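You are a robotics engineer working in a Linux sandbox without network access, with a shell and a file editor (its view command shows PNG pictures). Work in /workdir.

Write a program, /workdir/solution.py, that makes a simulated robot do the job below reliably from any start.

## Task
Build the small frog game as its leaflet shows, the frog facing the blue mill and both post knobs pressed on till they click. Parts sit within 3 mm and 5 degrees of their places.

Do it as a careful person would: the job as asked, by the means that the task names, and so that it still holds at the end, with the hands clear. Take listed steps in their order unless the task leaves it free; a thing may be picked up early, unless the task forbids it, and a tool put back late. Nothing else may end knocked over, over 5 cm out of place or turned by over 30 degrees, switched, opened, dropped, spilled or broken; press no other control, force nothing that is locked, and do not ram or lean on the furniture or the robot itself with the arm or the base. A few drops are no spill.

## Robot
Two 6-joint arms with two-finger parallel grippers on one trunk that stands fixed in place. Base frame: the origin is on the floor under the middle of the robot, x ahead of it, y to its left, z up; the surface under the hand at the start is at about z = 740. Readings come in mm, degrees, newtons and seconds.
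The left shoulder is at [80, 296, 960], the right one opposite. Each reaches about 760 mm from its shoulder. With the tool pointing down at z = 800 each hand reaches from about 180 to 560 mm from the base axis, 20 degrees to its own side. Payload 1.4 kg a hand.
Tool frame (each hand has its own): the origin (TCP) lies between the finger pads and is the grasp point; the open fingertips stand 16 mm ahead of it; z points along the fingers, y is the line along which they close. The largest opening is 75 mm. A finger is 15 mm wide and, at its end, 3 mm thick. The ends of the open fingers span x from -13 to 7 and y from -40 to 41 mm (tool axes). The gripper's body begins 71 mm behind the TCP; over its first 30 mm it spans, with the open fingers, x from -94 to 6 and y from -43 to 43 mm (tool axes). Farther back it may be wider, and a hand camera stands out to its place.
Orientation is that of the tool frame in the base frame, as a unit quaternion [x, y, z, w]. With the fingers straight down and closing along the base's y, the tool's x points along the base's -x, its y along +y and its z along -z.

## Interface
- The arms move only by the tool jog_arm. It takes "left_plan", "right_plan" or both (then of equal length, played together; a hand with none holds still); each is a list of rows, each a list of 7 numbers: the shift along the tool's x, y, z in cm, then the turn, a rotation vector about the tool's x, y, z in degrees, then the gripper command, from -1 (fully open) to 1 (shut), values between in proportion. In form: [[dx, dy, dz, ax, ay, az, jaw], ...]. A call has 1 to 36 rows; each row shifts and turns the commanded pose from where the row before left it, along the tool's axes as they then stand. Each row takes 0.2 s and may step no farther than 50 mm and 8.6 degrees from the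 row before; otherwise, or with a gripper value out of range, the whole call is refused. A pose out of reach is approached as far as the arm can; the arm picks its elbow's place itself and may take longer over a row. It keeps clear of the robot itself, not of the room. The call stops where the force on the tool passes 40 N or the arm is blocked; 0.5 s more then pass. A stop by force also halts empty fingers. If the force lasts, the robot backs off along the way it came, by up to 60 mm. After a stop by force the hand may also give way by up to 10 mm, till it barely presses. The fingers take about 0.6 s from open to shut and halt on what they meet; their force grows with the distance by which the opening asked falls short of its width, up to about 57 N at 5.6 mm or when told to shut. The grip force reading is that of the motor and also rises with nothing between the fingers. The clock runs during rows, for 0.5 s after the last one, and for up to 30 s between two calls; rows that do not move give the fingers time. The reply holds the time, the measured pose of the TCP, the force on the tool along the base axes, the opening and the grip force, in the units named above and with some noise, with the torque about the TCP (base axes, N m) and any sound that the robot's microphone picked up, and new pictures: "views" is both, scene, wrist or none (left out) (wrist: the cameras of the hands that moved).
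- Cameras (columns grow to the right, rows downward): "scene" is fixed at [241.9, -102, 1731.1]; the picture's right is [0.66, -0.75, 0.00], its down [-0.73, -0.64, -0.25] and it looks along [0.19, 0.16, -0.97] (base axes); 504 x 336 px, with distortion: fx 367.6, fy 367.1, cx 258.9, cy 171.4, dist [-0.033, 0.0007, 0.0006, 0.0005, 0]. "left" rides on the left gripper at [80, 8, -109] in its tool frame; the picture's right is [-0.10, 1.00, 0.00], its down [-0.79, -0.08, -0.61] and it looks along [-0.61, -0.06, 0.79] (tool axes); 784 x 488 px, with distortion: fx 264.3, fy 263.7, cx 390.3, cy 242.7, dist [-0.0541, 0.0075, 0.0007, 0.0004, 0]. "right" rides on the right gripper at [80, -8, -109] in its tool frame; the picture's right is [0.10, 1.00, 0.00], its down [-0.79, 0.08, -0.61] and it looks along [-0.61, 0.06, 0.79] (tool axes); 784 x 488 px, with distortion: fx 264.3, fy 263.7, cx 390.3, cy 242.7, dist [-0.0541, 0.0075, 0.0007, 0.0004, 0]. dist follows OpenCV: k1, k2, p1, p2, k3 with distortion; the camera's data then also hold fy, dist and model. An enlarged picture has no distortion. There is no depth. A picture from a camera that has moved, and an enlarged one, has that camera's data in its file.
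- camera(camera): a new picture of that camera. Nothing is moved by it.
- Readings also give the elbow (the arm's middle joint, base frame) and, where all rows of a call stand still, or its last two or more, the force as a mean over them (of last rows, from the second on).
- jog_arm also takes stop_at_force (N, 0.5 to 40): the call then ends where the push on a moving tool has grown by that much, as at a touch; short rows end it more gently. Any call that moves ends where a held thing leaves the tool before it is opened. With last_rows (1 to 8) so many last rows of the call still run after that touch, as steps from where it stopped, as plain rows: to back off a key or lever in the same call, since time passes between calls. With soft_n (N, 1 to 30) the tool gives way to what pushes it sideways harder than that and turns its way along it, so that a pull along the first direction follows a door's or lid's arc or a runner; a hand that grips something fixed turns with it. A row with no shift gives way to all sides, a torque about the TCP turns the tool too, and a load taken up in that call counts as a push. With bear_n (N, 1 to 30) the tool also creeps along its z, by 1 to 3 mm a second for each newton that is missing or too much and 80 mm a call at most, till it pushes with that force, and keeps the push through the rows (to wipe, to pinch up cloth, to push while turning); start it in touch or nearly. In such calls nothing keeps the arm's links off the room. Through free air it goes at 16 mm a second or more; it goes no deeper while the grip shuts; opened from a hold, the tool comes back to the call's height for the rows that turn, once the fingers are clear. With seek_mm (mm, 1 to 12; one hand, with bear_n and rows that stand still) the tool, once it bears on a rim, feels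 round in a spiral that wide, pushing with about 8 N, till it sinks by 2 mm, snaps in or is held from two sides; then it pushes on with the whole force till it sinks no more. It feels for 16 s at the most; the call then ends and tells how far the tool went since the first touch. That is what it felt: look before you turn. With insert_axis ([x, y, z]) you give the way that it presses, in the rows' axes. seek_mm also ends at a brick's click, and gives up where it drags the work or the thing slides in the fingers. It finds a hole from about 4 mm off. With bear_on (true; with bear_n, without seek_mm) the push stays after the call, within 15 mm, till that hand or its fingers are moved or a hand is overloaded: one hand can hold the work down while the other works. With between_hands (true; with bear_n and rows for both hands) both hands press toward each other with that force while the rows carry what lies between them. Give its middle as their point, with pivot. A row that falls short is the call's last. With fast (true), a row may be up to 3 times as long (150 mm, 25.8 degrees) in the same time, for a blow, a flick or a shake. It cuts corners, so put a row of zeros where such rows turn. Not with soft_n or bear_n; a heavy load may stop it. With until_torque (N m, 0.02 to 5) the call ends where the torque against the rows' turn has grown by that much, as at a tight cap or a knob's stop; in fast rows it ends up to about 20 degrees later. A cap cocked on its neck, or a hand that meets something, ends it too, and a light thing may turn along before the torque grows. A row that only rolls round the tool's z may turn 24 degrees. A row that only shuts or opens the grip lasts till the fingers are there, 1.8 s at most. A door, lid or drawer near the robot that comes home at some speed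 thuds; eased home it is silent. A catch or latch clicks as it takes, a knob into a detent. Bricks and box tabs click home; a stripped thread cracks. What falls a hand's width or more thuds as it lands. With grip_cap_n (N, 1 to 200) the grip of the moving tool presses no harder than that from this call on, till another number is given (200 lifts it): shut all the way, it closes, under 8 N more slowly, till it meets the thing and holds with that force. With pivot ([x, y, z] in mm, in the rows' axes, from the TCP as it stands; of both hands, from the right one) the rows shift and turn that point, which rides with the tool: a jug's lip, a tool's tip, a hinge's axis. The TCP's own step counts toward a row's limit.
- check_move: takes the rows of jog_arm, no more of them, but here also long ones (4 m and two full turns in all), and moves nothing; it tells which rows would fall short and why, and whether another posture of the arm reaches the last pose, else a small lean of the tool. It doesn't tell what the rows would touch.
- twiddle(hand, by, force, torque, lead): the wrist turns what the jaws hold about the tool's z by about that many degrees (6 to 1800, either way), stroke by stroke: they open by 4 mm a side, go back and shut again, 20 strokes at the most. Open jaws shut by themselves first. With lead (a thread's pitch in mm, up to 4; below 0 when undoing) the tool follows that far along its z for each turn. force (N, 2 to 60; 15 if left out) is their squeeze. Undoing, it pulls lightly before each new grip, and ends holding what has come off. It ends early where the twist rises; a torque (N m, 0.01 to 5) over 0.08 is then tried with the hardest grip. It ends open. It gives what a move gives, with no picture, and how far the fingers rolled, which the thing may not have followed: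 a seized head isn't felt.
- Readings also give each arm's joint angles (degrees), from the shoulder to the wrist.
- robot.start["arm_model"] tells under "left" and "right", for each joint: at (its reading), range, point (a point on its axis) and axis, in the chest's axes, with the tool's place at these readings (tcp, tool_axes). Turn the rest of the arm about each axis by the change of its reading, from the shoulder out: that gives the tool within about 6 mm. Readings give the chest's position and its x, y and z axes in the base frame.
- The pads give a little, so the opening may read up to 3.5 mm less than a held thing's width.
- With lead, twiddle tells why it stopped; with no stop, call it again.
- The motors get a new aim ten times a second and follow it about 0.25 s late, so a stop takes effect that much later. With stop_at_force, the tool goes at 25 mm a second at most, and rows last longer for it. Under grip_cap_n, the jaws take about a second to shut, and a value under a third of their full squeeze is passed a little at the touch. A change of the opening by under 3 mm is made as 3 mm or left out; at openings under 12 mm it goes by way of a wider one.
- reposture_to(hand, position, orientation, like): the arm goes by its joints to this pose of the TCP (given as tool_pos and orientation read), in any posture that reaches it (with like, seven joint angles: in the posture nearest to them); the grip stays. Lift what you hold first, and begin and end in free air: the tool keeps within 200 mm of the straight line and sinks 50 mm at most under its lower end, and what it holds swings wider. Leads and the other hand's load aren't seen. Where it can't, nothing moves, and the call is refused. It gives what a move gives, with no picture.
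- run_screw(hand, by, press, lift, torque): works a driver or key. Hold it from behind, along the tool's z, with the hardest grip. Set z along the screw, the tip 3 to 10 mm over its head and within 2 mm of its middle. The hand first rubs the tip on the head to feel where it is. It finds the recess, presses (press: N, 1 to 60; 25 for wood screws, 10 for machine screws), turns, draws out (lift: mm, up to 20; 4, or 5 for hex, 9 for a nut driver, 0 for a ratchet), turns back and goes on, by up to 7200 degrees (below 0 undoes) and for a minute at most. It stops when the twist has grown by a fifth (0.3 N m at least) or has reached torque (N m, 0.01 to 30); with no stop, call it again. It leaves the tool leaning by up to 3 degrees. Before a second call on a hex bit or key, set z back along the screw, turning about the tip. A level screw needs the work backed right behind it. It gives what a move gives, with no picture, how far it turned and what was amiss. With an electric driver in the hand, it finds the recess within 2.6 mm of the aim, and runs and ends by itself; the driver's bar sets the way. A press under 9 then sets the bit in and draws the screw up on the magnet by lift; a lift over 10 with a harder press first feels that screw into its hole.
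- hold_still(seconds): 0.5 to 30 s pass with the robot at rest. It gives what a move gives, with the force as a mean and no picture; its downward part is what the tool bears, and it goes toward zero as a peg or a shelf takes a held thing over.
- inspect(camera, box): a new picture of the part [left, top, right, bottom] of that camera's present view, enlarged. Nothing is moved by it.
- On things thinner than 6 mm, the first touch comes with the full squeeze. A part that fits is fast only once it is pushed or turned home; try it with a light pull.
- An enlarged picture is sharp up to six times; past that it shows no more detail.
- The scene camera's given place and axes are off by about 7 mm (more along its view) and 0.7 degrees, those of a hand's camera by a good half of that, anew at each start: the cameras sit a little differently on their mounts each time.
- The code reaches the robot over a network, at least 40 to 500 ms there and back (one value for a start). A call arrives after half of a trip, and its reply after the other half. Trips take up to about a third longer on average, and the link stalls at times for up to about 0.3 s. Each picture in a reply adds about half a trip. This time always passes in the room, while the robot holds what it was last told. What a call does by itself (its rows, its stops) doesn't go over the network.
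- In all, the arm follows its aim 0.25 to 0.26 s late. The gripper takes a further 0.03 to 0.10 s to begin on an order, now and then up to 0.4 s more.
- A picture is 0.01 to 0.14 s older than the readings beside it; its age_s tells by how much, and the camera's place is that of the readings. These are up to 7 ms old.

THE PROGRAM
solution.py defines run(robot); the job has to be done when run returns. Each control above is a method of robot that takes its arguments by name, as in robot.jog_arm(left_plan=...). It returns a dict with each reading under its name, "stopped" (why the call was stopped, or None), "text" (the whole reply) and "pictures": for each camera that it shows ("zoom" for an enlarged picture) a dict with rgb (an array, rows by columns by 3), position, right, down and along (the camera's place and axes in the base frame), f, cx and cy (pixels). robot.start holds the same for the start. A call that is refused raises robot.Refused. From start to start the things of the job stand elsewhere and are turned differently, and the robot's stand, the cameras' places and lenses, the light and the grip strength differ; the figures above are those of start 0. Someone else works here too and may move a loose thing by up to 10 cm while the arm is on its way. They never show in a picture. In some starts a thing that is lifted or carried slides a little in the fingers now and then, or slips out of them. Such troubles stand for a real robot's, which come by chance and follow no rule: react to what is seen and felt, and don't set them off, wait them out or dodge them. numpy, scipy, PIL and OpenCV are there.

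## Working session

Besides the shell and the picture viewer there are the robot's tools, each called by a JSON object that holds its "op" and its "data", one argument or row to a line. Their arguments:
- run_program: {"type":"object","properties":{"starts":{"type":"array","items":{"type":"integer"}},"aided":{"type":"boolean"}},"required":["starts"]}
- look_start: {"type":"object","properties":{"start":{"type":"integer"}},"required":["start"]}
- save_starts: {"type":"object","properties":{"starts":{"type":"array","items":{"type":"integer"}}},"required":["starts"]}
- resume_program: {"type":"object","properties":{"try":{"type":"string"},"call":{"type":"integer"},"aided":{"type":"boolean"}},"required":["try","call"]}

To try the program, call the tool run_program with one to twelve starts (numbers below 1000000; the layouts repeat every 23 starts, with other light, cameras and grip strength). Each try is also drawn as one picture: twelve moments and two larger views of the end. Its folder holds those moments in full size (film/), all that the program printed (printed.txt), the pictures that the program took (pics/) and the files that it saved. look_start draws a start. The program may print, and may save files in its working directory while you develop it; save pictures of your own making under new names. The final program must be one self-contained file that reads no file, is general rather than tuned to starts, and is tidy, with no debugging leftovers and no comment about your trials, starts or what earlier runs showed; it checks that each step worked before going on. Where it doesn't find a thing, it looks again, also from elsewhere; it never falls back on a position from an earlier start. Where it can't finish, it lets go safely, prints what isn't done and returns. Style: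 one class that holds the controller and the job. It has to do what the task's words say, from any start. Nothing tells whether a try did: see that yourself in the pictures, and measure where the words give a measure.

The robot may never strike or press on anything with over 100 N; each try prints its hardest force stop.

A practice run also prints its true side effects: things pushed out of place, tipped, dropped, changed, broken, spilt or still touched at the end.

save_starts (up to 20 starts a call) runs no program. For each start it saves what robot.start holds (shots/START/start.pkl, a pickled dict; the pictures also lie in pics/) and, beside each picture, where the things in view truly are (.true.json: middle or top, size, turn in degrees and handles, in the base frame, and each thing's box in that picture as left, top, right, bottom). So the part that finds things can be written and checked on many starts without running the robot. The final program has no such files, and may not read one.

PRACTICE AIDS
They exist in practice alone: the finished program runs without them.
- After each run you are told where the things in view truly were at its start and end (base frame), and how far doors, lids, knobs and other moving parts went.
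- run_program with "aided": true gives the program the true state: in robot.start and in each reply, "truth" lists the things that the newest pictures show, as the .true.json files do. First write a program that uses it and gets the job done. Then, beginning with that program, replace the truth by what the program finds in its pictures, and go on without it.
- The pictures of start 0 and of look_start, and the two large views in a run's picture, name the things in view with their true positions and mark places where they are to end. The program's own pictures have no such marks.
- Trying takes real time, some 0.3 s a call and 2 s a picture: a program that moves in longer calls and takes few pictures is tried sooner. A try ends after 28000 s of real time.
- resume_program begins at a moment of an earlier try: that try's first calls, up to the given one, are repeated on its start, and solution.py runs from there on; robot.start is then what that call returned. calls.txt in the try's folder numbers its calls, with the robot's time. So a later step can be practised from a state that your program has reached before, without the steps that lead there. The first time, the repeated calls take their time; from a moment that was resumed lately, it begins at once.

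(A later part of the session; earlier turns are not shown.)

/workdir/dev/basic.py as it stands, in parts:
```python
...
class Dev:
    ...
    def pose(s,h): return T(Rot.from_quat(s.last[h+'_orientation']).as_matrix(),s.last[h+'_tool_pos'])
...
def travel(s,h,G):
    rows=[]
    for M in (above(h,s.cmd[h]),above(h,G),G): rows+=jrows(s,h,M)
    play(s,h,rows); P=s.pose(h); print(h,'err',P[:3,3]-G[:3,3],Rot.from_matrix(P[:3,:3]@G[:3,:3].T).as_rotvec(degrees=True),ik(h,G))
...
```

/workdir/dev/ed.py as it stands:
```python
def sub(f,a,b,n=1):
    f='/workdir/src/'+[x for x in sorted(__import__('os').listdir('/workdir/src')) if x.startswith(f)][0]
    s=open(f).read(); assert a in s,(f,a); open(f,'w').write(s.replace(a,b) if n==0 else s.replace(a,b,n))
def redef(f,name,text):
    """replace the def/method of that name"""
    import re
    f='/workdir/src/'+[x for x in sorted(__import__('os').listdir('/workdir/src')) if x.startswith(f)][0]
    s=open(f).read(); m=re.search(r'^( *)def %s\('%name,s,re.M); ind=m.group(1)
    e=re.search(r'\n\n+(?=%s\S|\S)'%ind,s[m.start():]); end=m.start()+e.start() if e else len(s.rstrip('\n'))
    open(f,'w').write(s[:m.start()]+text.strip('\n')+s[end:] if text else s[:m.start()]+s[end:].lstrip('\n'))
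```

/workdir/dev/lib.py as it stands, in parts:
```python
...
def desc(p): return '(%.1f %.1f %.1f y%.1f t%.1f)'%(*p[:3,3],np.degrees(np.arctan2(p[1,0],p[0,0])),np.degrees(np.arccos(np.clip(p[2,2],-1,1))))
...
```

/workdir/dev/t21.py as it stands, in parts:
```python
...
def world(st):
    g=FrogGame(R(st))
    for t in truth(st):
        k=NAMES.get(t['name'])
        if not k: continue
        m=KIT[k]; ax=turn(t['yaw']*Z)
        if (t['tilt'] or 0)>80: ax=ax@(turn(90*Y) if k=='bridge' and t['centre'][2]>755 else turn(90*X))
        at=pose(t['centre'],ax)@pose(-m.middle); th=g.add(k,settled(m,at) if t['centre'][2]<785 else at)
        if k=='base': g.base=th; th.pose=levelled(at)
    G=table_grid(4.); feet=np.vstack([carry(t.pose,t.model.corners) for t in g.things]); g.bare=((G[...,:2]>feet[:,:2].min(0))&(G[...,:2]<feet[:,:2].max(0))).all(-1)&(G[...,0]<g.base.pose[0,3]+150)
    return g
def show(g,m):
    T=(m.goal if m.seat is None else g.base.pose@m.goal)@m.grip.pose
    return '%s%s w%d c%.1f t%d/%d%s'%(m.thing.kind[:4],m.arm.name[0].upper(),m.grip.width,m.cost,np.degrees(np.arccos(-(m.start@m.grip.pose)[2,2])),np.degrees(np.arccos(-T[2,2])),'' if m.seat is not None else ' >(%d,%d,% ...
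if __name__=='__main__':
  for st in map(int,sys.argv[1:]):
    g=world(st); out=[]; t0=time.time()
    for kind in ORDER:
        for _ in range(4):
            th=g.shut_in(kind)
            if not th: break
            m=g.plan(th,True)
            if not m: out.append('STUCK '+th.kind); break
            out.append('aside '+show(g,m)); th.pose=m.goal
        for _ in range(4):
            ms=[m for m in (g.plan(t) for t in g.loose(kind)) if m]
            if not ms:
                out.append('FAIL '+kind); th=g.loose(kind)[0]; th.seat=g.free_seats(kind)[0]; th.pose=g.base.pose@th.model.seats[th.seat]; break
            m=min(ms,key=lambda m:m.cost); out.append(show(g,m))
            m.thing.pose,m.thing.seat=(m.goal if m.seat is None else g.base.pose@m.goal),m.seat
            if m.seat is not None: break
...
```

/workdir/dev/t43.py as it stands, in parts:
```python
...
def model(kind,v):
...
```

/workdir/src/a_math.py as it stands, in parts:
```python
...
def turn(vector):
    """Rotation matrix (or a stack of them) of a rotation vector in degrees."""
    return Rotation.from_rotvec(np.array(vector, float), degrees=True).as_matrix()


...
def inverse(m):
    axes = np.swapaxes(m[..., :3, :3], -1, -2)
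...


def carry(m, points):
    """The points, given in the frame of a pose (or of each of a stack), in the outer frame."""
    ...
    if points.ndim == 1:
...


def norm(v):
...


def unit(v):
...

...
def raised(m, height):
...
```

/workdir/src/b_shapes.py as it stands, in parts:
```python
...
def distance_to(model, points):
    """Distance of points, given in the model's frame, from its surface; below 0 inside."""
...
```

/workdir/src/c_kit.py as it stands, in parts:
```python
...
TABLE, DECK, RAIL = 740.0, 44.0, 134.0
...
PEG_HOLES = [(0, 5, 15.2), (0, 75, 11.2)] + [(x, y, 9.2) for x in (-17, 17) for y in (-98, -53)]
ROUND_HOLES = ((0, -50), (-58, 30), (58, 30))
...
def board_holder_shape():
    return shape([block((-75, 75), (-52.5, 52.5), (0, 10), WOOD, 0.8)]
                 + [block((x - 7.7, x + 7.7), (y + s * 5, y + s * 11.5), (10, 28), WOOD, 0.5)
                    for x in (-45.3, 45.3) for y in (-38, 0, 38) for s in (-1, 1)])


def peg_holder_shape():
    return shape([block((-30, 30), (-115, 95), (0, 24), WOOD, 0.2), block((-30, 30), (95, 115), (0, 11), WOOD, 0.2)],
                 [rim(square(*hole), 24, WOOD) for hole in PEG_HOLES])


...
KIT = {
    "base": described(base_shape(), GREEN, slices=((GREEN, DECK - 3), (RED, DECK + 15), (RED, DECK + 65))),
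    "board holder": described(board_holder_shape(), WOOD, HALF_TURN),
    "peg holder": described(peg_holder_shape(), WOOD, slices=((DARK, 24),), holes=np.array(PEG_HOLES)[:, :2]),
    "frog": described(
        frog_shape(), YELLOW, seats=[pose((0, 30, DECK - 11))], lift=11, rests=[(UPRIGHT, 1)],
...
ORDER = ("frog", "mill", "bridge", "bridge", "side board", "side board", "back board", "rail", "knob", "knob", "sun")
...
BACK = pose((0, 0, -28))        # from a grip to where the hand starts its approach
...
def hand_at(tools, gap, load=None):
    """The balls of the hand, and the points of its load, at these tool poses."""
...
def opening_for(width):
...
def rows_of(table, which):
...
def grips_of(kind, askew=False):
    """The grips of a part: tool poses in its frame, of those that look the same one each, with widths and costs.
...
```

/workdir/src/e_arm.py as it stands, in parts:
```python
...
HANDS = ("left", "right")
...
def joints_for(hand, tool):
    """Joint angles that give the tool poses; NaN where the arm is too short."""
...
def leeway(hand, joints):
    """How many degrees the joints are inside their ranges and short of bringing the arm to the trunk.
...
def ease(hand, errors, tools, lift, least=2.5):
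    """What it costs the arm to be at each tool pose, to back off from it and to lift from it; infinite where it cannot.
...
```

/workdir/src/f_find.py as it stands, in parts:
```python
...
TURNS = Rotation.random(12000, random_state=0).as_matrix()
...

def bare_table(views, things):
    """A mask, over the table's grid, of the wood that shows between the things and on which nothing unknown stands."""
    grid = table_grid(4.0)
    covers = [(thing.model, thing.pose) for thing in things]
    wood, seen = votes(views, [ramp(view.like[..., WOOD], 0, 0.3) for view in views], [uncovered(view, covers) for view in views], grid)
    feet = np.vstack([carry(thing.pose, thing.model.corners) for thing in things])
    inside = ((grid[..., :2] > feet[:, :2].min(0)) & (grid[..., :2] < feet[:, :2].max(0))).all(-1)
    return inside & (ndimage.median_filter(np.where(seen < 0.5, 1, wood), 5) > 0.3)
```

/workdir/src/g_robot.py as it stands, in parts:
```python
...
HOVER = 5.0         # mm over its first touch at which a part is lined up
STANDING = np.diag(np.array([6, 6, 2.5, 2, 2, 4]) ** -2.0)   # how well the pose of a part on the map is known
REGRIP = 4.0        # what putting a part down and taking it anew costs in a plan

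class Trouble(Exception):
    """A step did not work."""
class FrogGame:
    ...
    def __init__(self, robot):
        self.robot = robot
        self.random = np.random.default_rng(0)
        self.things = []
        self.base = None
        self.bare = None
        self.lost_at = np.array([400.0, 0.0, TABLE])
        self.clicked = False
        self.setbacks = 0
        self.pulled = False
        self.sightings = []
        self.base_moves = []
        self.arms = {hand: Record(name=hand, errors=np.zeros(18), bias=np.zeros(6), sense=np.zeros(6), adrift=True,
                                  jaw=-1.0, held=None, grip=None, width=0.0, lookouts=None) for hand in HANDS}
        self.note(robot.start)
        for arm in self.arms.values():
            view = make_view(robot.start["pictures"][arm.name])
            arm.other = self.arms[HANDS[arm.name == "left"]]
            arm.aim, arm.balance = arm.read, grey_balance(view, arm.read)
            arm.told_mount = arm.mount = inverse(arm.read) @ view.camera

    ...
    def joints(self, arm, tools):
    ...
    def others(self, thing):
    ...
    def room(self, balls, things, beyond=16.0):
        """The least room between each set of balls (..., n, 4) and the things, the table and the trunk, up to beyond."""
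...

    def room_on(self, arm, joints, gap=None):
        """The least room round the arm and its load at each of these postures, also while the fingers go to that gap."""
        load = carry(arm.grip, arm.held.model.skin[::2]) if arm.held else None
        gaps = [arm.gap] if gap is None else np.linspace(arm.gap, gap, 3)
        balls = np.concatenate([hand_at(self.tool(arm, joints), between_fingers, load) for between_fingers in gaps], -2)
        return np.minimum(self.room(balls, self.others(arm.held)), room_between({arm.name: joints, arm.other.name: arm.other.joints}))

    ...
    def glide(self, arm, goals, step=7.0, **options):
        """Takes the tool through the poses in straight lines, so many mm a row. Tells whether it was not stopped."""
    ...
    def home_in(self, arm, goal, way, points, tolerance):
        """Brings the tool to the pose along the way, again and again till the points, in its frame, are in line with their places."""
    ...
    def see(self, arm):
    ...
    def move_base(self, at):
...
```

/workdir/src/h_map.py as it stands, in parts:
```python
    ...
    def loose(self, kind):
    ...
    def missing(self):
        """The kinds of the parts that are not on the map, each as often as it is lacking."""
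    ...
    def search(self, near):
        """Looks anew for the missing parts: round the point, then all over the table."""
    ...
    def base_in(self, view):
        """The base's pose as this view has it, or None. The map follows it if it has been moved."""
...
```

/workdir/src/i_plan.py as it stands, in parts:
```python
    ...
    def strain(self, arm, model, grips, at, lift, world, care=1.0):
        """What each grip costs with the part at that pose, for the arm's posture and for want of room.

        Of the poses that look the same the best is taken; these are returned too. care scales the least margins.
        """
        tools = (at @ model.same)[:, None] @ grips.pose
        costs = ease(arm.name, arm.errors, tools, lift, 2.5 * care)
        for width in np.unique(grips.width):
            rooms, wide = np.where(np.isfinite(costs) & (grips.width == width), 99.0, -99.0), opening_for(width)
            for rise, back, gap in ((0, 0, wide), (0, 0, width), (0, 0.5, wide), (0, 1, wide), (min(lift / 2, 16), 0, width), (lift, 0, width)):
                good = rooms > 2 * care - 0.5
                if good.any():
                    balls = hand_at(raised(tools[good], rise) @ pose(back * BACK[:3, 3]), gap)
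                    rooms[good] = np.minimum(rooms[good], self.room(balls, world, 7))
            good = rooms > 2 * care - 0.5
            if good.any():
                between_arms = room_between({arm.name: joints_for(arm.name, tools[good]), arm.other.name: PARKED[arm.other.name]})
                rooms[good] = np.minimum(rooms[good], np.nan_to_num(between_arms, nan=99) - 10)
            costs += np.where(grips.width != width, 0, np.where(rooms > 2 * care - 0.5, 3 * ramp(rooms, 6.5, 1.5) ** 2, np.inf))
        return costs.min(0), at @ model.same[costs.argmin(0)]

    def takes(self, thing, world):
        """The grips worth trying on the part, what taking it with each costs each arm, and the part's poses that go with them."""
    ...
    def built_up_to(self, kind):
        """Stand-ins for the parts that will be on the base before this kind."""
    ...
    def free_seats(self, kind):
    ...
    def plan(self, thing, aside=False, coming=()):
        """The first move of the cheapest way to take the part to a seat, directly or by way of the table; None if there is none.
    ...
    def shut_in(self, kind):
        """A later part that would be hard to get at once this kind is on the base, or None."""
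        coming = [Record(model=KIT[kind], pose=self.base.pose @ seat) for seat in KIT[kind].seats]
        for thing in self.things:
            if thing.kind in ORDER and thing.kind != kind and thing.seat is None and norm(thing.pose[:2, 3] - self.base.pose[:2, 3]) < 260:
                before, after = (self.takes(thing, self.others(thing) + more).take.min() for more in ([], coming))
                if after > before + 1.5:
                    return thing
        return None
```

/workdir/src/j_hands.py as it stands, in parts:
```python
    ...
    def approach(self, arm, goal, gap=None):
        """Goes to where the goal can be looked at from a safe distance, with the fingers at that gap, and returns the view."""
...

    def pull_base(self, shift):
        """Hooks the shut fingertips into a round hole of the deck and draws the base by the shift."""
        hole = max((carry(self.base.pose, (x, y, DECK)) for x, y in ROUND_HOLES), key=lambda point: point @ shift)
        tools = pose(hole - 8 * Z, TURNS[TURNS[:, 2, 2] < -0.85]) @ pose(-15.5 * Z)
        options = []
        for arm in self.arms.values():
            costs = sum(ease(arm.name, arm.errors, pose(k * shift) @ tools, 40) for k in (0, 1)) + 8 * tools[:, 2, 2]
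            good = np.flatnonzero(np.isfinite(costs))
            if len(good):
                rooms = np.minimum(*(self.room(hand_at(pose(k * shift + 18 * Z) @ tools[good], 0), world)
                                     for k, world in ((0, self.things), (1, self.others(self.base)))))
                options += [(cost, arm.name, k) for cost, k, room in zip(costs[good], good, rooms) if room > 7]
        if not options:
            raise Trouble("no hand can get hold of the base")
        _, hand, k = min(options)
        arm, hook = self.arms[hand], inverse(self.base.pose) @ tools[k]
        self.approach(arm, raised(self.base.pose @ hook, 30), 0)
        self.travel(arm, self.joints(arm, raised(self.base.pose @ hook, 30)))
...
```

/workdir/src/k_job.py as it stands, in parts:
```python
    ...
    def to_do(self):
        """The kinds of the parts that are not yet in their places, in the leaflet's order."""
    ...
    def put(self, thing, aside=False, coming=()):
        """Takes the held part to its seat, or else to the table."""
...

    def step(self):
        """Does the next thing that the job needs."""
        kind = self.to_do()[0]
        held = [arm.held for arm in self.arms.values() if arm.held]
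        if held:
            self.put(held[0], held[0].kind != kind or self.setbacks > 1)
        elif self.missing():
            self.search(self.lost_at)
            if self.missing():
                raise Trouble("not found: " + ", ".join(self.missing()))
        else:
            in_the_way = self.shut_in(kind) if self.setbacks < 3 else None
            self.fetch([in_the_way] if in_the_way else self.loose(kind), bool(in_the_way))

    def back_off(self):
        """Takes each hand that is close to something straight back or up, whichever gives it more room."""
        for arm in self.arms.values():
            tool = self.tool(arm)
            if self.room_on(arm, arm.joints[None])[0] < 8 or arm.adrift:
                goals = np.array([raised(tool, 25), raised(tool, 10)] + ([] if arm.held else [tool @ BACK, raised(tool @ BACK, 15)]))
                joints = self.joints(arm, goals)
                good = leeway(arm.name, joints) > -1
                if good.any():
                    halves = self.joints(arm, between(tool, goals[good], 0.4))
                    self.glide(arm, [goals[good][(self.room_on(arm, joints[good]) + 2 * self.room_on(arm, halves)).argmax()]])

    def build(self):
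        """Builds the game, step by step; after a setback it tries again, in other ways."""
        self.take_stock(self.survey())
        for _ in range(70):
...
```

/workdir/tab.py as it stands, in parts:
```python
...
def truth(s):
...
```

```bash
cd /workdir && nproc && free -g | head -2 && wc -l src/*.py && grep -c "def verify" src/j_hands.py && ls dev | tr '\n' ' ' && ls -la runs/030_start1 runs/029_start1 | cut -c24- && du -sh runs shots
```

```text
2
               total        used        free      shared  buff/cache   available
Mem:               3           0           3           0           0           3
    95 src/a_math.py
   167 src/b_shapes.py
   217 src/c_kit.py
   177 src/d_vision.py
   115 src/e_arm.py
   225 src/f_find.py
   433 src/g_robot.py
   125 src/h_map.py
   139 src/i_plan.py
   291 src/j_hands.py
    71 src/k_job.py
  2055 total
1
base_fit.pkl basic.py body.pkl cal.pkl e1.py e10.py e11.py e2.py e3.py e4.py e5.py e6.py e7.py e8.py e9.py ed.py errs1.pkl fake.py frog0.pkl hooks.py lay.py lib.py models.py mont.py mount.pkl mount15.pkl r2.py reach.py rect.py sh.py sight15.pkl t1.py t10.py t11.py t12.py t13.py t14.py t15.py t16.py t17.py t18.py t19.py t2.py t20.py t21.py t22.py t23.py t24.py t25.py t26.py t27.py t28.py t29.py t3.py t30.py t31.py t32.py t33.py t34.py t35.py t36.py t37.py t38.py t39.py t4.py t40.py t41.py t42.py t43.py t44.py t45.py t46.py t47.py t5.py t6.py t7.py t8.py t9.py tools.py 

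nt    4096 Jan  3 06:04 .
nt    4096 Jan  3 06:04 ..
nt    4382 Jan  1  1970 calls.txt
nt 1306661 Jan  1  1970 film.png
nt 3041994 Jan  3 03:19 log.pkl
nt    3302 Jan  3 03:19 printed.txt
nt  111715 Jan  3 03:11 solution.py
nt  289297 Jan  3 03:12 state_079.pkl
nt  289790 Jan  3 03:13 state_119.pkl
nt  289796 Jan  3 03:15 state_156.pkl
nt  289796 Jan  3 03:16 state_192.pkl



nt    4096 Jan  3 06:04 .
nt    4096 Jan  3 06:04 ..
nt   14284 Jan  1  1970 calls.txt
nt 1367597 Jan  1  1970 film.png
nt 3698238 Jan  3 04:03 log.pkl
nt   10944 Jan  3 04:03 printed.txt
nt  111949 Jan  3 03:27 solution.py
nt  289833 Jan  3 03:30 state_194.pkl
nt  289834 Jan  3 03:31 state_217.pkl
nt  289878 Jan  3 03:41 state_380.pkl
nt  289878 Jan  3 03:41 state_405.pkl
nt  289880 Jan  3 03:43 state_436.pkl
nt  290376 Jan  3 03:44 state_462.pkl
nt  290377 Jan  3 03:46 state_501.pkl
nt  290379 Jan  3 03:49 state_583.pkl
nt  290377 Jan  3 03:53 state_649.pkl
nt  290395 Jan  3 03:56 state_700.pkl
374M	runs
160M	shots
```

```bash
cd /workdir && export OMP_NUM_THREADS=1 && cat > dev/t48.py <<'P'
exec(open('dev/t21.py').read().split("if __name__")[0])
for st in (16,39):
  for t in truth(st):
    if 'bridge' in t['name'] or 'holder' in t['name']: print(st,t['name'],t['centre'],t['yaw'],t['tilt'],t.get('size'))
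g=world(16); th=[t for t in g.loose('bridge') if t.pose[0,3]<260][0]; print(desc(th.pose@pose(th.model.middle)))
a=g.arms['right']
for ask in (False,True):
    gr=grips_of('bridge',ask); T=(th.pose@th.model.same)[:,None]@gr.pose
    for h in HANDS:
        e=ease(h,a.errors,T,30,2.5); r=g.room(hand_at(T,61),g.others(th)); print(ask,h,np.isfinite(e).sum(),(r>1.5).sum(),(np.isfinite(e)&(r>1.5)).sum())
        lw=leeway(h,joints_for(h,T)); k=np.unravel_index(np.where(r>1.5,lw,-99).argmax(),lw.shape); print('  best leeway',lw[k],joints_for(h,T[k]))
P
python3 dev/t48.py; python3 - <<'P'
import cv2
a=cv2.imread('/workdir/shots/16/pics/000_scene.png'); print(None if a is None else a.shape)
if a is not None: cv2.imwrite('/workdir/pics/b.png',cv2.resize(a,None,fx=2.2,fy=2.2,interpolation=cv2.INTER_CUBIC))
P
```

```text
(336, 504, 3)bash:  1516 Killed                     python3 dev/t48.py
```

View /workdir/pics/b.png

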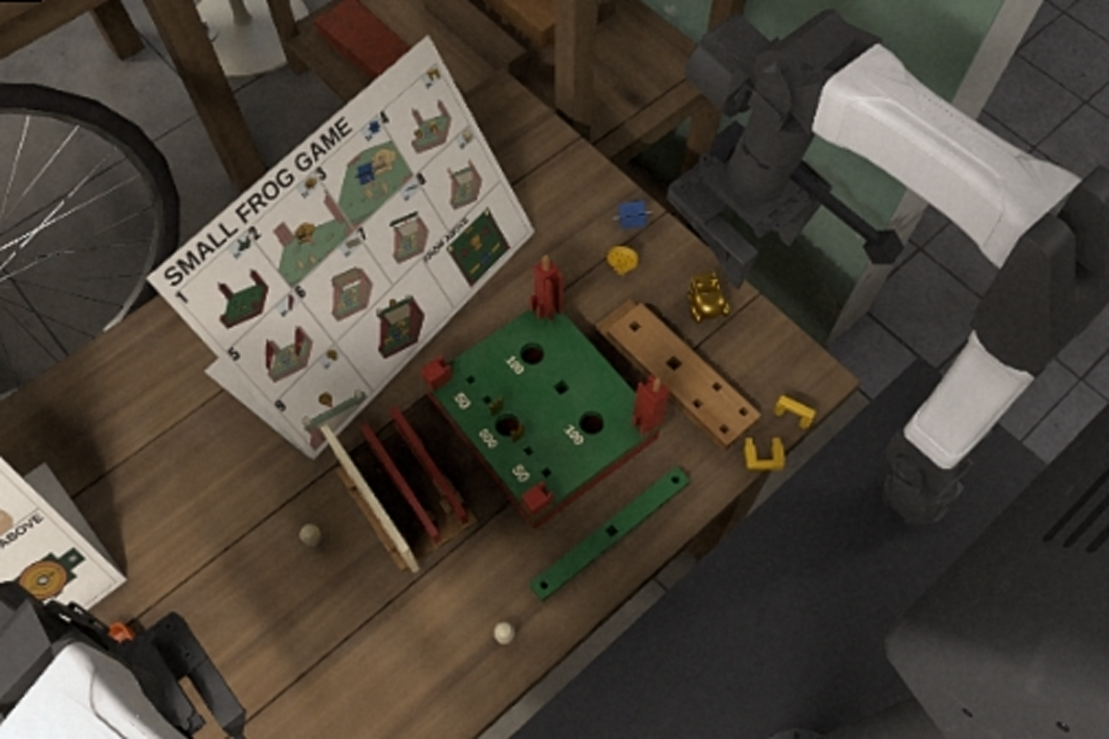

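```bash
cd /workdir && export OMP_NUM_THREADS=1 && cat > /tmp/ed2.py <<'P'
exec(open('/workdir/dev/ed.py').read())
sub('g','''    def room_on(self''','''    def hand_room(self, tools, gap, things, beyond=16.0):
        """The least room round the hand at each of many poses."""
        return np.concatenate([self.room(hand_at(tools[k:k + 150], gap), things, beyond) for k in range(0, len(tools), 150)])

    def room_on(self''')
sub('i','''                    balls = hand_at(raised(tools[good], rise) @ pose(back * BACK[:3, 3]), gap)
                    rooms[good] = np.minimum(rooms[good], self.room(balls, world, 7))
''','''                    rooms[good] = np.minimum(rooms[good], self.hand_room(raised(tools[good], rise) @ pose(back * BACK[:3, 3]), gap, world, 7))
''')
sub('j','''self.room(hand_at(pose(k * shift + 18 * Z) @ tools[good], 0), world)''','''self.hand_room(pose(k * shift + 18 * Z) @ tools[good], 0, world)''')
P
python3 /tmp/ed2.py; sed -i 's/r=g.room(hand_at(T,61),g.others(th))/r=g.hand_room(T.reshape(-1,4,4),61,g.others(th)).reshape(e.shape)/' dev/t48.py; /usr/bin/time -f "%es %MkB" python3 dev/t48.py || python3 dev/t48.py
```

```text
16 yellow bridge [216.0, -263.0, 746.0] 50.0 90 [46.0, 12.0, 40.0]
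16 yellow bridge [226.0, -323.0, 760.0] -161.0 0 [46.0, 12.0, 40.0]
16 peg holder [365.0, -260.0, 752.0] -90.0 0 [60.0, 230.0, 24.0]
39 yellow bridge [216.0, -263.0, 746.0] 50.0 90 [46.0, 12.0, 40.0]
39 yellow bridge [226.0, -323.0, 760.0] -161.0 0 [46.0, 12.0, 40.0]
39 peg holder [365.0, -260.0, 752.0] -90.0 0 [60.0, 230.0, 24.0]
39 board holder [461.0, 90.0, 754.0] -6.0 0 [150.0, 104.0, 28.0]
(216.0 -263.0 746.0 y50.0 t90.0)
False left 0 0 0
  best leeway -99.0 [-63.03    nan    nan    nan  23.03 -90.  ]
False right 61 0 0
  best leeway -18.480334001805716 [ -9.2   89.14  60.61 120.25 -30.8  -90.  ]
True left 206 1 0
  best leeway -99.0 [ -62.21     nan     nan     nan   27.81 -114.75]
True right 2300 1 0
  best leeway -7.830673299417231 [ 11.6    9.21 139.77  27.29   4.7   15.45]bash: /usr/bin/time: No such file or directory
```

```bash
cd /workdir && export OMP_NUM_THREADS=1 && cat > dev/t48.py <<'P'
exec(open('dev/t21.py').read().split("if __name")[0])
g=world(16); th=[t for t in g.loose('bridge') if t.pose[0,3]<260][0]
a=g.arms['right']; h='right'
gr=grips_of('bridge'); gr=rows_of(gr,(gr.width==46)&(gr.depth>12)); T=((th.pose@th.model.same)[:,None]@gr.pose).reshape(-1,4,4)
J=joints_for(h,T); lw=leeway(h,J); e=ease(h,a.errors,T,30,2.5)
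for k in np.flatnonzero(lw>-1): print(J[k],round(lw[k],1),round(e[k],1),T[k,:3,2],[round(float(g.hand_room(T[k:k+1],61,w)[0]),1) for w in [[]]+[[t] for t in g.others(th) if t.kind in('bridge','peg holder')]])
P
python3 dev/t48.py; python3 dev/t21.py 16
```

```text
[ -4.47  19.07 131.08  38.02  -5.79  35.12] 0.4 inf [-0.13  0.11 -0.98] [5.2, -5.0, -6.8]
[ -7.62  26.17 124.57  44.6   -9.53  31.09] 5.3 1.2 [-0.24  0.2  -0.95] [4.6, -4.3, -7.9]
[-10.1   33.55 117.82  51.55 -12.62  27.33] 6.7 0.9 [-0.34  0.28 -0.9 ] [4.1, -4.2, -10.6]
[-12.03  41.1  110.88  58.8  -15.21  23.76] 7.4 0.8 [-0.43  0.36 -0.83] [3.7, -4.9, -11.8]
[-13.51  48.77 103.8   66.29 -17.37  20.32] 8.0 0.8 [-0.51  0.43 -0.74] [3.4, -3.5, -11.6]
[-14.61  56.51  96.63  73.97 -19.18  16.97] 8.5 0.8 [-0.59  0.49 -0.64] [-12.3, -12.3, -12.8]
[-15.38  64.29  89.39  81.81 -20.69  13.65] 8.9 0.9 [-0.65  0.55 -0.53] [-29.1, -29.1, -29.1]
[-15.86  72.1   82.12  89.78 -21.94  10.33] 9.2 2.1 [-0.7   0.59 -0.41] [-45.1, -45.1, -45.1]
[-16.06  79.9   74.84  97.85 -22.96   6.98] 3.9 inf [-0.74  0.62 -0.28] [-60.2, -60.2, -60.2]
[-16.06  80.51  74.34  97.73 -22.96   6.98] 4.0 inf [-0.74  0.62 -0.28] [-63.2, -63.2, -63.2]
[-15.86  72.69  81.73  89.57 -21.94  10.33] 9.2 2.0 [-0.7   0.59 -0.41] [-48.1, -48.1, -48.1]
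[-15.38  64.88  89.1   81.52 -20.69  13.65] 8.9 0.9 [-0.65  0.55 -0.53] [-32.1, -32.1, -32.1]
[-14.61  57.1   96.42  73.6  -19.18  16.97] 8.5 0.8 [-0.59  0.49 -0.64] [-15.3, -15.3, -15.3]
[-13.51  49.37 103.66  65.83 -17.37  20.32] 8.0 0.8 [-0.51  0.43 -0.74] [0.4, -4.2, -11.6]
[-12.03  41.72 110.81  58.26 -15.21  23.76] 7.4 0.8 [-0.43  0.36 -0.83] [0.7, -2.7, -12.8]
[-10.1   34.2  117.81  50.91 -12.62  27.33] 6.7 0.9 [-0.34  0.28 -0.9 ] [1.1, -4.1, -11.2]
[ -7.62  26.86 124.62  43.86  -9.53  31.09] 4.4 1.5 [-0.24  0.2  -0.95] [1.6, -3.9, -10.4]
[ -4.47  19.82 131.18  37.16  -5.79  35.12] -0.6 inf [-0.13  0.11 -0.98] [2.2, -3.3, -8.1]
[-16.06  81.12  73.84  97.61 -22.96   6.98] 4.2 inf [-0.74  0.62 -0.28] [-66.2, -66.2, -66.2]
[-15.86  73.28  81.34  89.37 -21.94  10.33] 9.2 1.9 [-0.7   0.59 -0.41] [-51.1, -51.1, -51.1]
[-15.38  65.46  88.8   81.23 -20.69  13.65] 8.9 0.9 [-0.65  0.55 -0.53] [-35.1, -35.1, -35.1]
[-14.61  57.68  96.2   73.23 -19.18  16.97] 8.5 0.8 [-0.59  0.49 -0.64] [-18.3, -18.3, -18.3]
[-13.51  49.97 103.52  65.38 -17.37  20.32] 8.0 0.8 [-0.51  0.43 -0.74] [-2.6, -4.1, -12.8]
[-12.03  42.34 110.73  57.71 -15.21  23.76] 7.4 0.8 [-0.43  0.36 -0.83] [-2.3, -3.3, -12.9]
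[-10.1   34.85 117.79  50.28 -12.62  27.33] 6.7 0.9 [-0.34  0.28 -0.9 ] [-1.9, -4.7, -11.7]
[ -7.62  27.56 124.66  43.12  -9.53  31.09] 3.5 1.9 [-0.24  0.2  -0.95] [-1.4, -4.5, -10.6]/workdir/dev/t21.py:19: RuntimeWarning: invalid value encountered in arccos
  return '%s%s w%d c%.1f t%d/%d%s'%(m.thing.kind[:4],m.arm.name[0].upper(),m.grip.width,m.cost,np.degrees(np.arccos(-(m.start@m.grip.pose)[2,2])),np.degrees(np.arccos(-T[2,2])),'' if m.seat is not None else ' >(%d,%d,%d)'%(*m.goal[:2,3],np.degrees(np.arccos(np.clip(m.goal[2,2],-1,1)))))
Traceback (most recent call last):
  File "/workdir/dev/t21.py", line 34, in <module>
    m=min(ms,key=lambda m:m.cost); out.append(show(g,m))
                                              ~~~~^^^^^
  File "/workdir/dev/t21.py", line 19, in show
    return '%s%s w%d c%.1f t%d/%d%s'%(m.thing.kind[:4],m.arm.name[0].upper(),m.grip.width,m.cost,np.degrees(np.arccos(-(m.start@m.grip.pose)[2,2])),np.degrees(np.arccos(-T[2,2])),'' if m.seat is not None else ' >(%d,%d,%d)'%(*m.goal[:2,3],np.degrees(np.arccos(np.clip(m.goal[2,2],-1,1)))))
           ~~~~~~~~~~~~~~~~~~~~~~~~~^~~~~~~~~~~~~~~~~~~~~~~~~~~~~~~~~~~~~~~~~~~~~~~~~~~~~~~~~~~~~~~~~~~~~~~~~~~~~~~~~~~~~~~~~~~~~~~~~~~~~~~~~~~~~~~~~~~~~~~~~~~~~~~~~~~~~~~~~~~~~~~~~~~~~~~~~~~~~~~~~~~~~~~~~~~~~~~~~~~~~~~~~~~~~~~~~~~~~~~~~~~~~~~~~~~~~~~~~~~~~~~~~~~~~~~~~~~~~~~~~~~~~~~~~~~~~
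ValueError: cannot convert float NaN to integer
```

```bash
cd /workdir && export OMP_NUM_THREADS=1 && python3 - <<'P'
s=open('dev/t21.py').read()
s=s.replace("else turn(90*X))","else turn((-90 if st%23==16 else 90)*X))").replace("np.arccos(-(m.start@m.grip.pose)[2,2])","np.arccos(-0.99999*(m.start@m.grip.pose)[2,2])").replace("np.arccos(-T[2,2])","np.arccos(-0.99999*T[2,2])")
s=s[:s.index("if __name__")]+'''if __name__=='__main__':
  for st in map(int,sys.argv[1:]):
    g=world(st); out=[]; t0=time.time()
    def fetch(things,aside=False,coming=()):
        ms=[m for m in (g.plan(t,aside,coming) for t in things) if m]
        if not ms: raise Trouble('no plan '+things[0].kind)
        m=min(ms,key=lambda m:m.cost); out.append('aside '*aside+show(g,m)); m.thing.pose,m.thing.seat=(m.goal if m.seat is None else g.base.pose@m.goal),m.seat
    def pull(shift): g.hook_for(shift); out.append('PULL %d'%norm(shift)); g.move_base(pose(shift)@g.base.pose); g.pulled+=norm(shift)
    g.fetch,g.pull_base=fetch,pull
    for _ in range(40):
        if not g.to_do(): break
        try: g.step()
        except Trouble as e:
            out.append('FAIL '+str(e)); kind=g.to_do()[0]; th=g.loose(kind)[0]; th.seat=g.free_seats(kind)[0]; th.pose=g.base.pose@th.model.seats[th.seat]
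    print(st,'%.0fs'%(time.time()-t0),len(out),' | '.join(o for o in out if '>' in o or o[0] in 'PF' or float(o.split(' c')[1].split()[0])>3.5),flush=True)
'''
open('dev/t21.py','w').write(s)
P
cat > /tmp/ed3.py <<'P'
exec(open('/workdir/dev/ed.py').read())
sub('g','self.pulled = False','self.pulled = 0.0')
sub('g','''REGRIP = 4.0 ''','''MOST_PULL = 100.0   # mm by which the base may be drawn nearer
REGRIP = 4.0 ''')
s=open('/workdir/src/i_plan.py').read().rstrip('\n')
s+='''

    def blocking(self, kind):
        """A later part that keeps the hands from a part of this kind, or None."""
        for thing, other in itertools.product(self.loose(kind), self.loose()):
            if other.kind != kind and gap_between(other, thing) < 45:
                world = [t for t in self.others(thing) if t is not other]
                if self.takes(thing, world).take.min() < self.takes(thing, world + [other]).take.min() - 5:
                    return other
        return None

    def seat_cost(self, kind, world):
        """What the best grip costs at the hardest seat of this kind."""
        model, grips, world = KIT[kind], grips_of(kind), world + self.built_up_to(kind)
        return max(min((self.strain(arm, model, grips, self.base.pose @ seat, model.lift + HOVER + 3, world)[0] + grips.cost).min()
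                       for arm in self.arms.values()) for seat in model.seats)

    def pull_for(self, kinds):
        """How far to draw the base nearer so that these kinds and their seats are within reach, and the parts in its way."""
        home, options = self.base.pose, []
        free = [thing for thing in self.others(self.base) if thing.seat is None]
        gaps = [min(gap_between(thing, self.base) - 3, 12) for thing in free]
        for length in (0, 28, 42, 65, 90):
            self.move_base(pose(-length * X) @ home)
            in_the_way = [thing for thing, gap in zip(free, gaps) if gap_between(thing, self.base) < gap]
            if length and length + self.pulled > MOST_PULL or any("holder" in thing.kind for thing in in_the_way):
                break
            world = [thing for thing in self.things if all(thing is not other for other in in_the_way)]
            costs = [self.takes(thing, [t for t in world if t is not thing]).take.min()
                     for thing in world if thing.kind in kinds and thing.seat is None and thing.pose[0, 3] > home[0, 3]]
            costs += [self.seat_cost(kind, [t for t in world if t.kind not in ORDER]) + 2.5 for kind in kinds]
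            options.append((np.clip(costs, 5.5, 20).sum() + len(in_the_way) + length / 20, length, in_the_way))
            if max(costs) < 6.5:
                break
        self.move_base(home)
        return min(options)[1:]
'''
open('/workdir/src/i_plan.py','w').write(s)
sub('i','''        for thing in self.things:
            if thing.kind in ORDER and thing.kind != kind and thing.seat is None and norm(''','''        for thing in self.loose():
            if thing.kind != kind and norm(''')
redef('h','loose','''
    def loose(self, *kinds):
        """The parts, of these kinds or of any, that are not in their places."""
        return [thing for thing in self.things if thing.kind in (kinds or ORDER) and thing.seat is None]
''')
sub('f','''def bare_table(''','''def gap_between(thing, other):
    return distance_to(other.model, carry(inverse(other.pose) @ thing.pose, thing.model.skin)).min()


def bare_table(''')
sub('c','''for y in (-38, 0, 38) for s in (-1, 1)])''','''for y in (-38, 0, 38) for s in (-1, 1)], spacing=10)''')
sub('c','''for hole in PEG_HOLES])''','''for hole in PEG_HOLES], 10)''')
redef('k','step','''
    def step(self):
        """Does the next thing that the job needs."""
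        kind = self.to_do()[0]
        held = [arm.held for arm in self.arms.values() if arm.held]
        if held:
            self.put(held[0], held[0].kind != kind or self.setbacks > 1 and "board" not in kind)
        elif self.missing():
            self.search(self.lost_at)
            if self.missing():
                raise Trouble("not found: " + ", ".join(self.missing()))
        elif self.setbacks % 4 == 3 or not self.make_room(kind):
            self.fetch(self.loose(kind))

    def make_room(self, kind):
        """Moves a part or the base, if this kind needs that or would shut in a later part. Tells whether it did."""
        length, in_the_way = self.pull_for(set(self.to_do()) if "board" in kind else {kind})
        if in_the_way:
            small = [thing for thing in in_the_way if thing.model.radius < 50]
            self.fetch(small or in_the_way, True, [Record(model=self.base.model, pose=pose(-(length + 8) * X) @ self.base.pose)])
        elif length:
            self.pull_base(-length * X)
        else:
            thing = self.blocking(kind) or self.shut_in(kind)
            if thing is None:
                return False
            self.fetch([thing], True)
        return True
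''')
redef('j','pull_base','''
    def hook_for(self, shift):
        """The arm, and its tool's pose on the base, with which the shut fingertips best hook into a round hole of the deck."""
        options = []
        for hole, arm in itertools.product(carry(self.base.pose, [(x, y, DECK) for x, y in ROUND_HOLES]), self.arms.values()):
            tools = pose(hole - 8 * Z, TURNS[TURNS[:, 2, 2] < -0.85]) @ pose(-15.5 * Z)
            lever = hole - self.base.pose[:3, 3]
            costs = (sum(ease(arm.name, arm.errors, pose(k * shift) @ tools, 40) for k in (0, 1)) + 8 * tools[:, 2, 2]
                     + (abs(np.cross(lever, shift)[2]) - 0.5 * lever @ shift) / norm(shift) / 10)
            good = np.isfinite(costs)
            if good.any():
                rooms = np.minimum(self.hand_room(raised(tools[good], 18), 0, self.things),
                                   self.hand_room(pose(shift) @ tools[good], 0, [t for t in self.others(self.base) if t.seat is None]))
                options += [(cost, arm, tool) for cost, tool, room in zip(costs[good], tools[good], rooms) if room > 7]
        if not options:
            raise Trouble("no hand can get hold of the base")
        _, arm, tool = min(options, key=lambda option: option[0])
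        return arm, inverse(self.base.pose) @ tool

    def pull_base(self, shift):
        """Draws the base by the shift."""
        arm, hook = self.hook_for(shift)
        self.approach(arm, raised(self.base.pose @ hook, 30), 0)
        self.travel(arm, self.joints(arm, raised(self.base.pose @ hook, 30)))
        start = self.base_in(self.see(arm))
        if start is None:
            raise Trouble("the base is not in sight")
        self.home_in(arm, start @ hook, -Z, [0 * Z], 4)
        origin, length, way = self.tool(arm)[:3, 3], norm(shift) + 7, unit(shift)
        aim = length
        for _ in range(3):
            self.glide(arm, [pose(aim * way) @ start @ hook], 5)
            short = length - (self.tool(arm)[:3, 3] - origin) @ way
            print("pull", aim, short, arm.force)  # DEV
            if short < 3 or arm.adrift:
                break
            aim += short
        self.glide(arm, [pose(-5 * way) @ self.tool(arm), pose(40 * Z - 5 * way) @ self.tool(arm)])
        self.pulled += norm(shift)
        self.move_base(pose(shift) @ self.base.pose)
        self.base_in(self.see(arm))
''')
P
python3 /tmp/ed3.py; (python3 dev/t21.py 0 1 2 3 4 5 6 7 8 9 10 11 > /tmp/a.txt 2>&1 &  python3 dev/t21.py 12 13 14 15 16 17 18 19 20 21 22 > /tmp/b.txt 2>&1; wait); cat /tmp/a.txt /tmp/b.txt
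```

```text
0 85s 15 bridL w12 c6.5 t2/2 >(286,236,89) | bridR w18 c8.6 t20/20 >(448,-236,0) | PULL 28 | aside sunL w10 c7.1 t32/32 >(576,260,0) | railL w24 c4.0 t16/16
1 59s 13 bridR w46 c6.8 t40/40 >(472,-352,0) | knobL w29 c9.1 t40/40 >(300,-156,0)
2 20s 12 bridR w46 c8.1 t32/32 >(512,-252,0) | railL w24 c4.2 t24/24
3 35s 15 frogR w38 c6.0 t0/0 >(523,-290,0) | bridR w46 c7.1 t16/16 >(508,-304,0) | sideL w8 c5.6 t8/8 >(540,212,0) | sideL w8 c6.0 t0/0 >(340,60,0)
4 22s 13 bridR w46 c6.4 t24/24 >(288,160,0) | sideL w8 c3.7 t48/48 | backL w8 c6.6 t0/0 >(292,180,0) | railR w24 c4.0 t24/24
5 14s 11 
6 43s 13 frogR w38 c5.5 t0/0 >(556,-198,0) | aside sunL w16 c9.1 t15/15 >(412,360,0) | railL w24 c4.6 t32/32
7 17s 12 bridR w46 c7.0 t16/16 >(408,-248,0) | FAIL no plan rail
8 38s 13 frogR w44 c8.6 t21/21 >(326,172,0) | millR w31 c8.9 t32/32 >(320,164,0) | sideL w8 c7.1 t48/48
9 30s 12 frogL w38 c8.1 t24/24 >(281,211,0)
10 20s 13 aside railL w24 c7.9 t8/8 >(284,84,0) | sideL w8 c6.1 t16/16 >(288,-144,0) | backR w8 c3.7 t56/56
11 78s 14 millR w37 c11.5 t30/30 >(516,-248,0) | aside railL w24 c10.0 t0/0 >(360,240,0) | PULL 42 | FAIL no plan sun
12 23s 12 frogR w38 c6.7 t42/48 >(308,-365,0) | railR w24 c6.0 t48/48
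13 13s 11 millR w54 c3.6 t34/34 | railL w24 c4.9 t48/48
14 41s 14 frogR w38 c5.2 t0/0 >(371,-179,0) | aside railR w24 c13.7 t8/8 >(460,-168,0) | PULL 42 | millR w54 c5.3 t50/50 | railL w24 c5.0 t48/48
15 35s 14 frogR w38 c5.2 t0/0 >(437,-402,0) | millR w31 c8.4 t41/41 >(456,-404,0) | bridR w12 c9.2 t2/2 >(567,-361,89) | sideR w8 c3.6 t40/40
16 23s 12 FAIL no plan bridge | sideL w8 c5.5 t8/8 >(320,140,0)
17 34s 12 bridR w18 c8.3 t20/20 >(480,-356,0) | sideR w8 c4.0 t48/48 | sunL w10 c5.2 t64/64
18 65s 16 bridR w46 c17.0 t10/10 >(507,-232,89) | bridR w46 c10.3 t42/48 >(584,-228,0) | FAIL no plan rail | aside railR w24 c12.1 t8/8 >(552,-220,0) | PULL 90 | FAIL no plan sun | railR w24 c6.2 t48/48 | sunR w52 c13.3 t66/66 >(624,-236,0)
19 100s 14 PULL 28 | railL w24 c12.9 t8/8 >(384,196,0) | knobL w23 c4.1 t48/48 | sunR w16 c10.6 t50/50 >(588,-220,0)
20 47s 18 frogR w38 c6.8 t16/16 >(544,-326,0) | aside bridR w12 c6.1 t0/0 >(368,-340,0) | aside railR w24 c12.9 t0/0 >(520,-328,0) | PULL 28 | bridR w24 c10.6 t28/28 >(324,-120,0) | PULL 28 | sideL w8 c6.2 t0/0 >(376,68,0) | railR w24 c3.9 t40/40 | sunR w40 c6.4 t21/21
21 31s 14 bridR w46 c7.7 t8/8 >(432,-292,0) | bridR w12 c10.6 t14/14 >(487,-260,89) | sideL w8 c6.5 t0/0 >(336,132,0) | backL w8 c3.7 t40/40 | railL w24 c4.3 t40/40
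22 53s 13 bridR w12 c7.0 t32/32 >(472,-404,0) | FAIL no plan bridge | PULL 28
```

```bash
cd /workdir && export OMP_NUM_THREADS=1 && cat > dev/t48.py <<'P'
exec(open('dev/t21.py').read().split("if __name")[0])
def why(g,th,n=7,askew=False):
    print('---',th.kind,desc(th.pose@pose(th.model.middle)))
    gr=grips_of(th.kind,askew); T=((th.pose@th.model.same)[:,None]@gr.pose).reshape(-1,4,4); W=np.tile(gr.width,len(th.model.same)); D=np.tile(gr.depth,len(th.model.same)); out=[]
    for h in HANDS:
        a=g.arms[h]; J=g.joints(a,T); lw=np.array([leeway(h,g.joints(a,t)) for t in (T,raised(T,30),T@BACK)]); ok=np.flatnonzero(lw[0]>-3)
        for k in ok[::len(ok)//400+1]:
            r=g.hand_room(T[k:k+1],opening_for(W[k]),g.others(th))[0]; out.append((min(lw[:,k].min()-1,r),h,k,J[k],lw[:,k],r))
    for s,h,k,j,lw,r in sorted(out,key=lambda o:-o[0])[:n]:
        print(h,'w%d d%d'%(W[k],D[k]),j.round(),lw.round(1),'room %.1f'%r,[(t.kind,round(float(x),1)) for t in g.others(th) for x in g.hand_room(T[k:k+1],opening_for(W[k]),[t]) if x<min(3,g.hand_room(T[k:k+1],opening_for(W[k]),[])[0]-.01)])
if __name__=='__main__':
    g=world(7); g.things=[t for t in g.things if t.kind!='bridge']; why(g,g.loose('rail')[0])
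    g=world(16); why(g,g.loose('bridge')[0]); why(g,g.loose('bridge')[1],2)
    g=world(22); why(g,g.loose('bridge')[0],4); why(g,g.loose('bridge')[1],4)
    for st in (11,18):
        g=world(st); g.move_base(pose(-(42 if st==11 else 90)*X)@g.base.pose); why(g,g.loose('sun')[0],4); print(g.takes(g.loose('sun')[0],g.others(g.loose('sun')[0])).take.min(0))
P
python3 dev/t48.py;  python3 - <<'P'
import cv2,numpy as np
a=[cv2.resize(cv2.imread('/workdir/shots/%d/pics/000_scene.png'%s),None,fx=1.9,fy=1.9,interpolation=cv2.INTER_CUBIC) for s in (7,11,18,22)]
cv2.imwrite('/workdir/pics/b.png',np.vstack([np.hstack(a[:2]),np.hstack(a[2:])]))
P
```

```text
--- rail (253.0 75.0 746.5 y-90.0 t0.0)
right w24 d12 [ 65.  48.  73.  35. -10. -23.] [2.  6.1 5.2] room 3.0 []
right w24 d12 [ 64.  44.  81.  32. -10. -24.] [2.  6.  5.1] room 3.0 []
right w24 d12 [ 62.  41.  88.  29. -11. -26.] [2.  5.9 5.1] room 3.0 []
right w24 d12 [ 61.  37.  95.  26. -12. -27.] [1.9 5.8 5. ] room 3.0 []
right w24 d12 [ 59.  34. 101.  24. -12. -29.] [1.9 5.8 5. ] room 3.0 []
right w24 d12 [ 57.  31. 107.  21. -13. -31.] [1.9 5.7 4.9] room 3.0 []
right w24 d12 [ 64.  44.  84.  21. -14. -23.] [1.9 5.8 4.7] room 2.5 []
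--- bridge (216.0 -263.0 746.0 y50.0 t90.0)
right w46 d9 [ -3.  21. 132.  38.  -8.  36.] [-0.4 -0.2  1.9] room -2.5 [('bridge', -2.5), ('peg holder', -1.8)]
right w46 d12 [ -3.  21. 132.  38.  -8.  36.] [-0.2  0.1  2.2] room -2.8 [('bridge', -2.8), ('peg holder', -1.5)]
right w46 d12 [ -3.  20. 132.  39.  -8.  36.] [0.  0.1 2.2] room -3.0 [('bridge', -3.0), ('peg holder', -0.9)]
right w46 d12 [  1.  13. 138.  33.  -4.  41.] [-2.1 -0.7  0.2] room 1.8 [('bridge', 2.9), ('peg holder', 1.8)]
right w46 d12 [ -3.  22. 132.  37.  -8.  36.] [-1.4  0.1  2.2] room -3.5 [('bridge', -2.4), ('peg holder', -3.5)]
right w46 d9 [ -3.  22. 132.  37.  -8.  36.] [-1.6 -0.2  1.9] room -3.9 [('bridge', -3.0), ('peg holder', -3.9)]
right w46 d12 [ -6.  27. 125.  45. -12.  32.] [0.8 0.8 4.1] room -4.5 [('bridge', -4.5), ('peg holder', -3.0)]
--- bridge (226.0 -323.0 760.0 y-161.0 t0.0)
right w12 d12 [  3.  25. 117.  54.   5. -16.] [14.3 14.3 17.2] room 12.3 []
right w12 d12 [  4.  32. 109.  61.   6. -14.] [15.2 15.2 19.5] room 11.0 []
--- bridge (329.0 -190.0 746.0 y70.0 t90.0)
left w46 d12 [-64.  65.  42.  50. -20. -40.] [9.  9.1 3.7] room -0.5 [('base', -0.5)]
right w46 d12 [ 28.  18. 130.  10.  22.  44.] [9.4 9.4 4.1] room -0.5 [('base', -0.5)]
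right w46 d9 [ 32.  19. 135.  -0.  29.  45.] [5.  6.3 0.4] room 0.5 []
left w46 d12 [-64.  65.  42.  49. -20. -40.] [9.  9.  3.7] room -0.9 [('base', -0.9)]
--- bridge (581.0 -228.0 760.0 y76.0 t0.0)
right w12 d12 [ -8.  63.  51.  62. -32.  97.] [17.  16.6 16.7] room 7.0 []
right w12 d9 [ -8.  63.  51.  61. -32.  97.] [17.  16.7 16.8] room 6.1 []
right w12 d4 [ -8.  64.  51.  61. -32.  97.] [17.  16.8 16.8] room 4.7 []
right w12 d12 [ -6.  62.  49.  65. -24.  99.] [16.4 15.8 16. ] room 4.6 []
--- sun (588.0 -135.0 752.0 y7.0 t90.0)
right w40 d9 [ 16.  73.  23.  68. -11. -35.] [6.1 4.5 7.6] room -0.0 [('peg holder', -0.0)]
right w40 d12 [ 16.  72.  24.  68. -11. -35.] [6.4 4.7 7.8] room -0.3 [('peg holder', -0.3)]
right w40 d9 [ 14.  63.  45.  50. -16. -35.] [14.6 13.8 16.1] room -0.9 [('peg holder', -0.9)]
right w40 d12 [ 14.  62.  45.  50. -16. -35.] [14.8 14.  16.3] room -1.2 [('peg holder', -1.2)]
[ inf 6.21]
--- sun (702.0 -15.0 766.5 y-155.0 t0.0)
left w40 d12 [-28.  75.  40.   2.   4.  56.] [12.8 13.3 18.5] room 8.4 []
left w40 d12 [-30.  78.  29.  14.  -4.  54.] [ 8.6  8.9 15.1] room 8.8 []
left w40 d9 [-28.  76.  38.   3.   4.  56.] [12.  12.5 17.8] room 6.8 []
left w40 d4 [-30.  82.  22.  17.  -4.  54.] [ 5.7  6.2 13.4] room 4.2 []
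[2.16 5.96]
```

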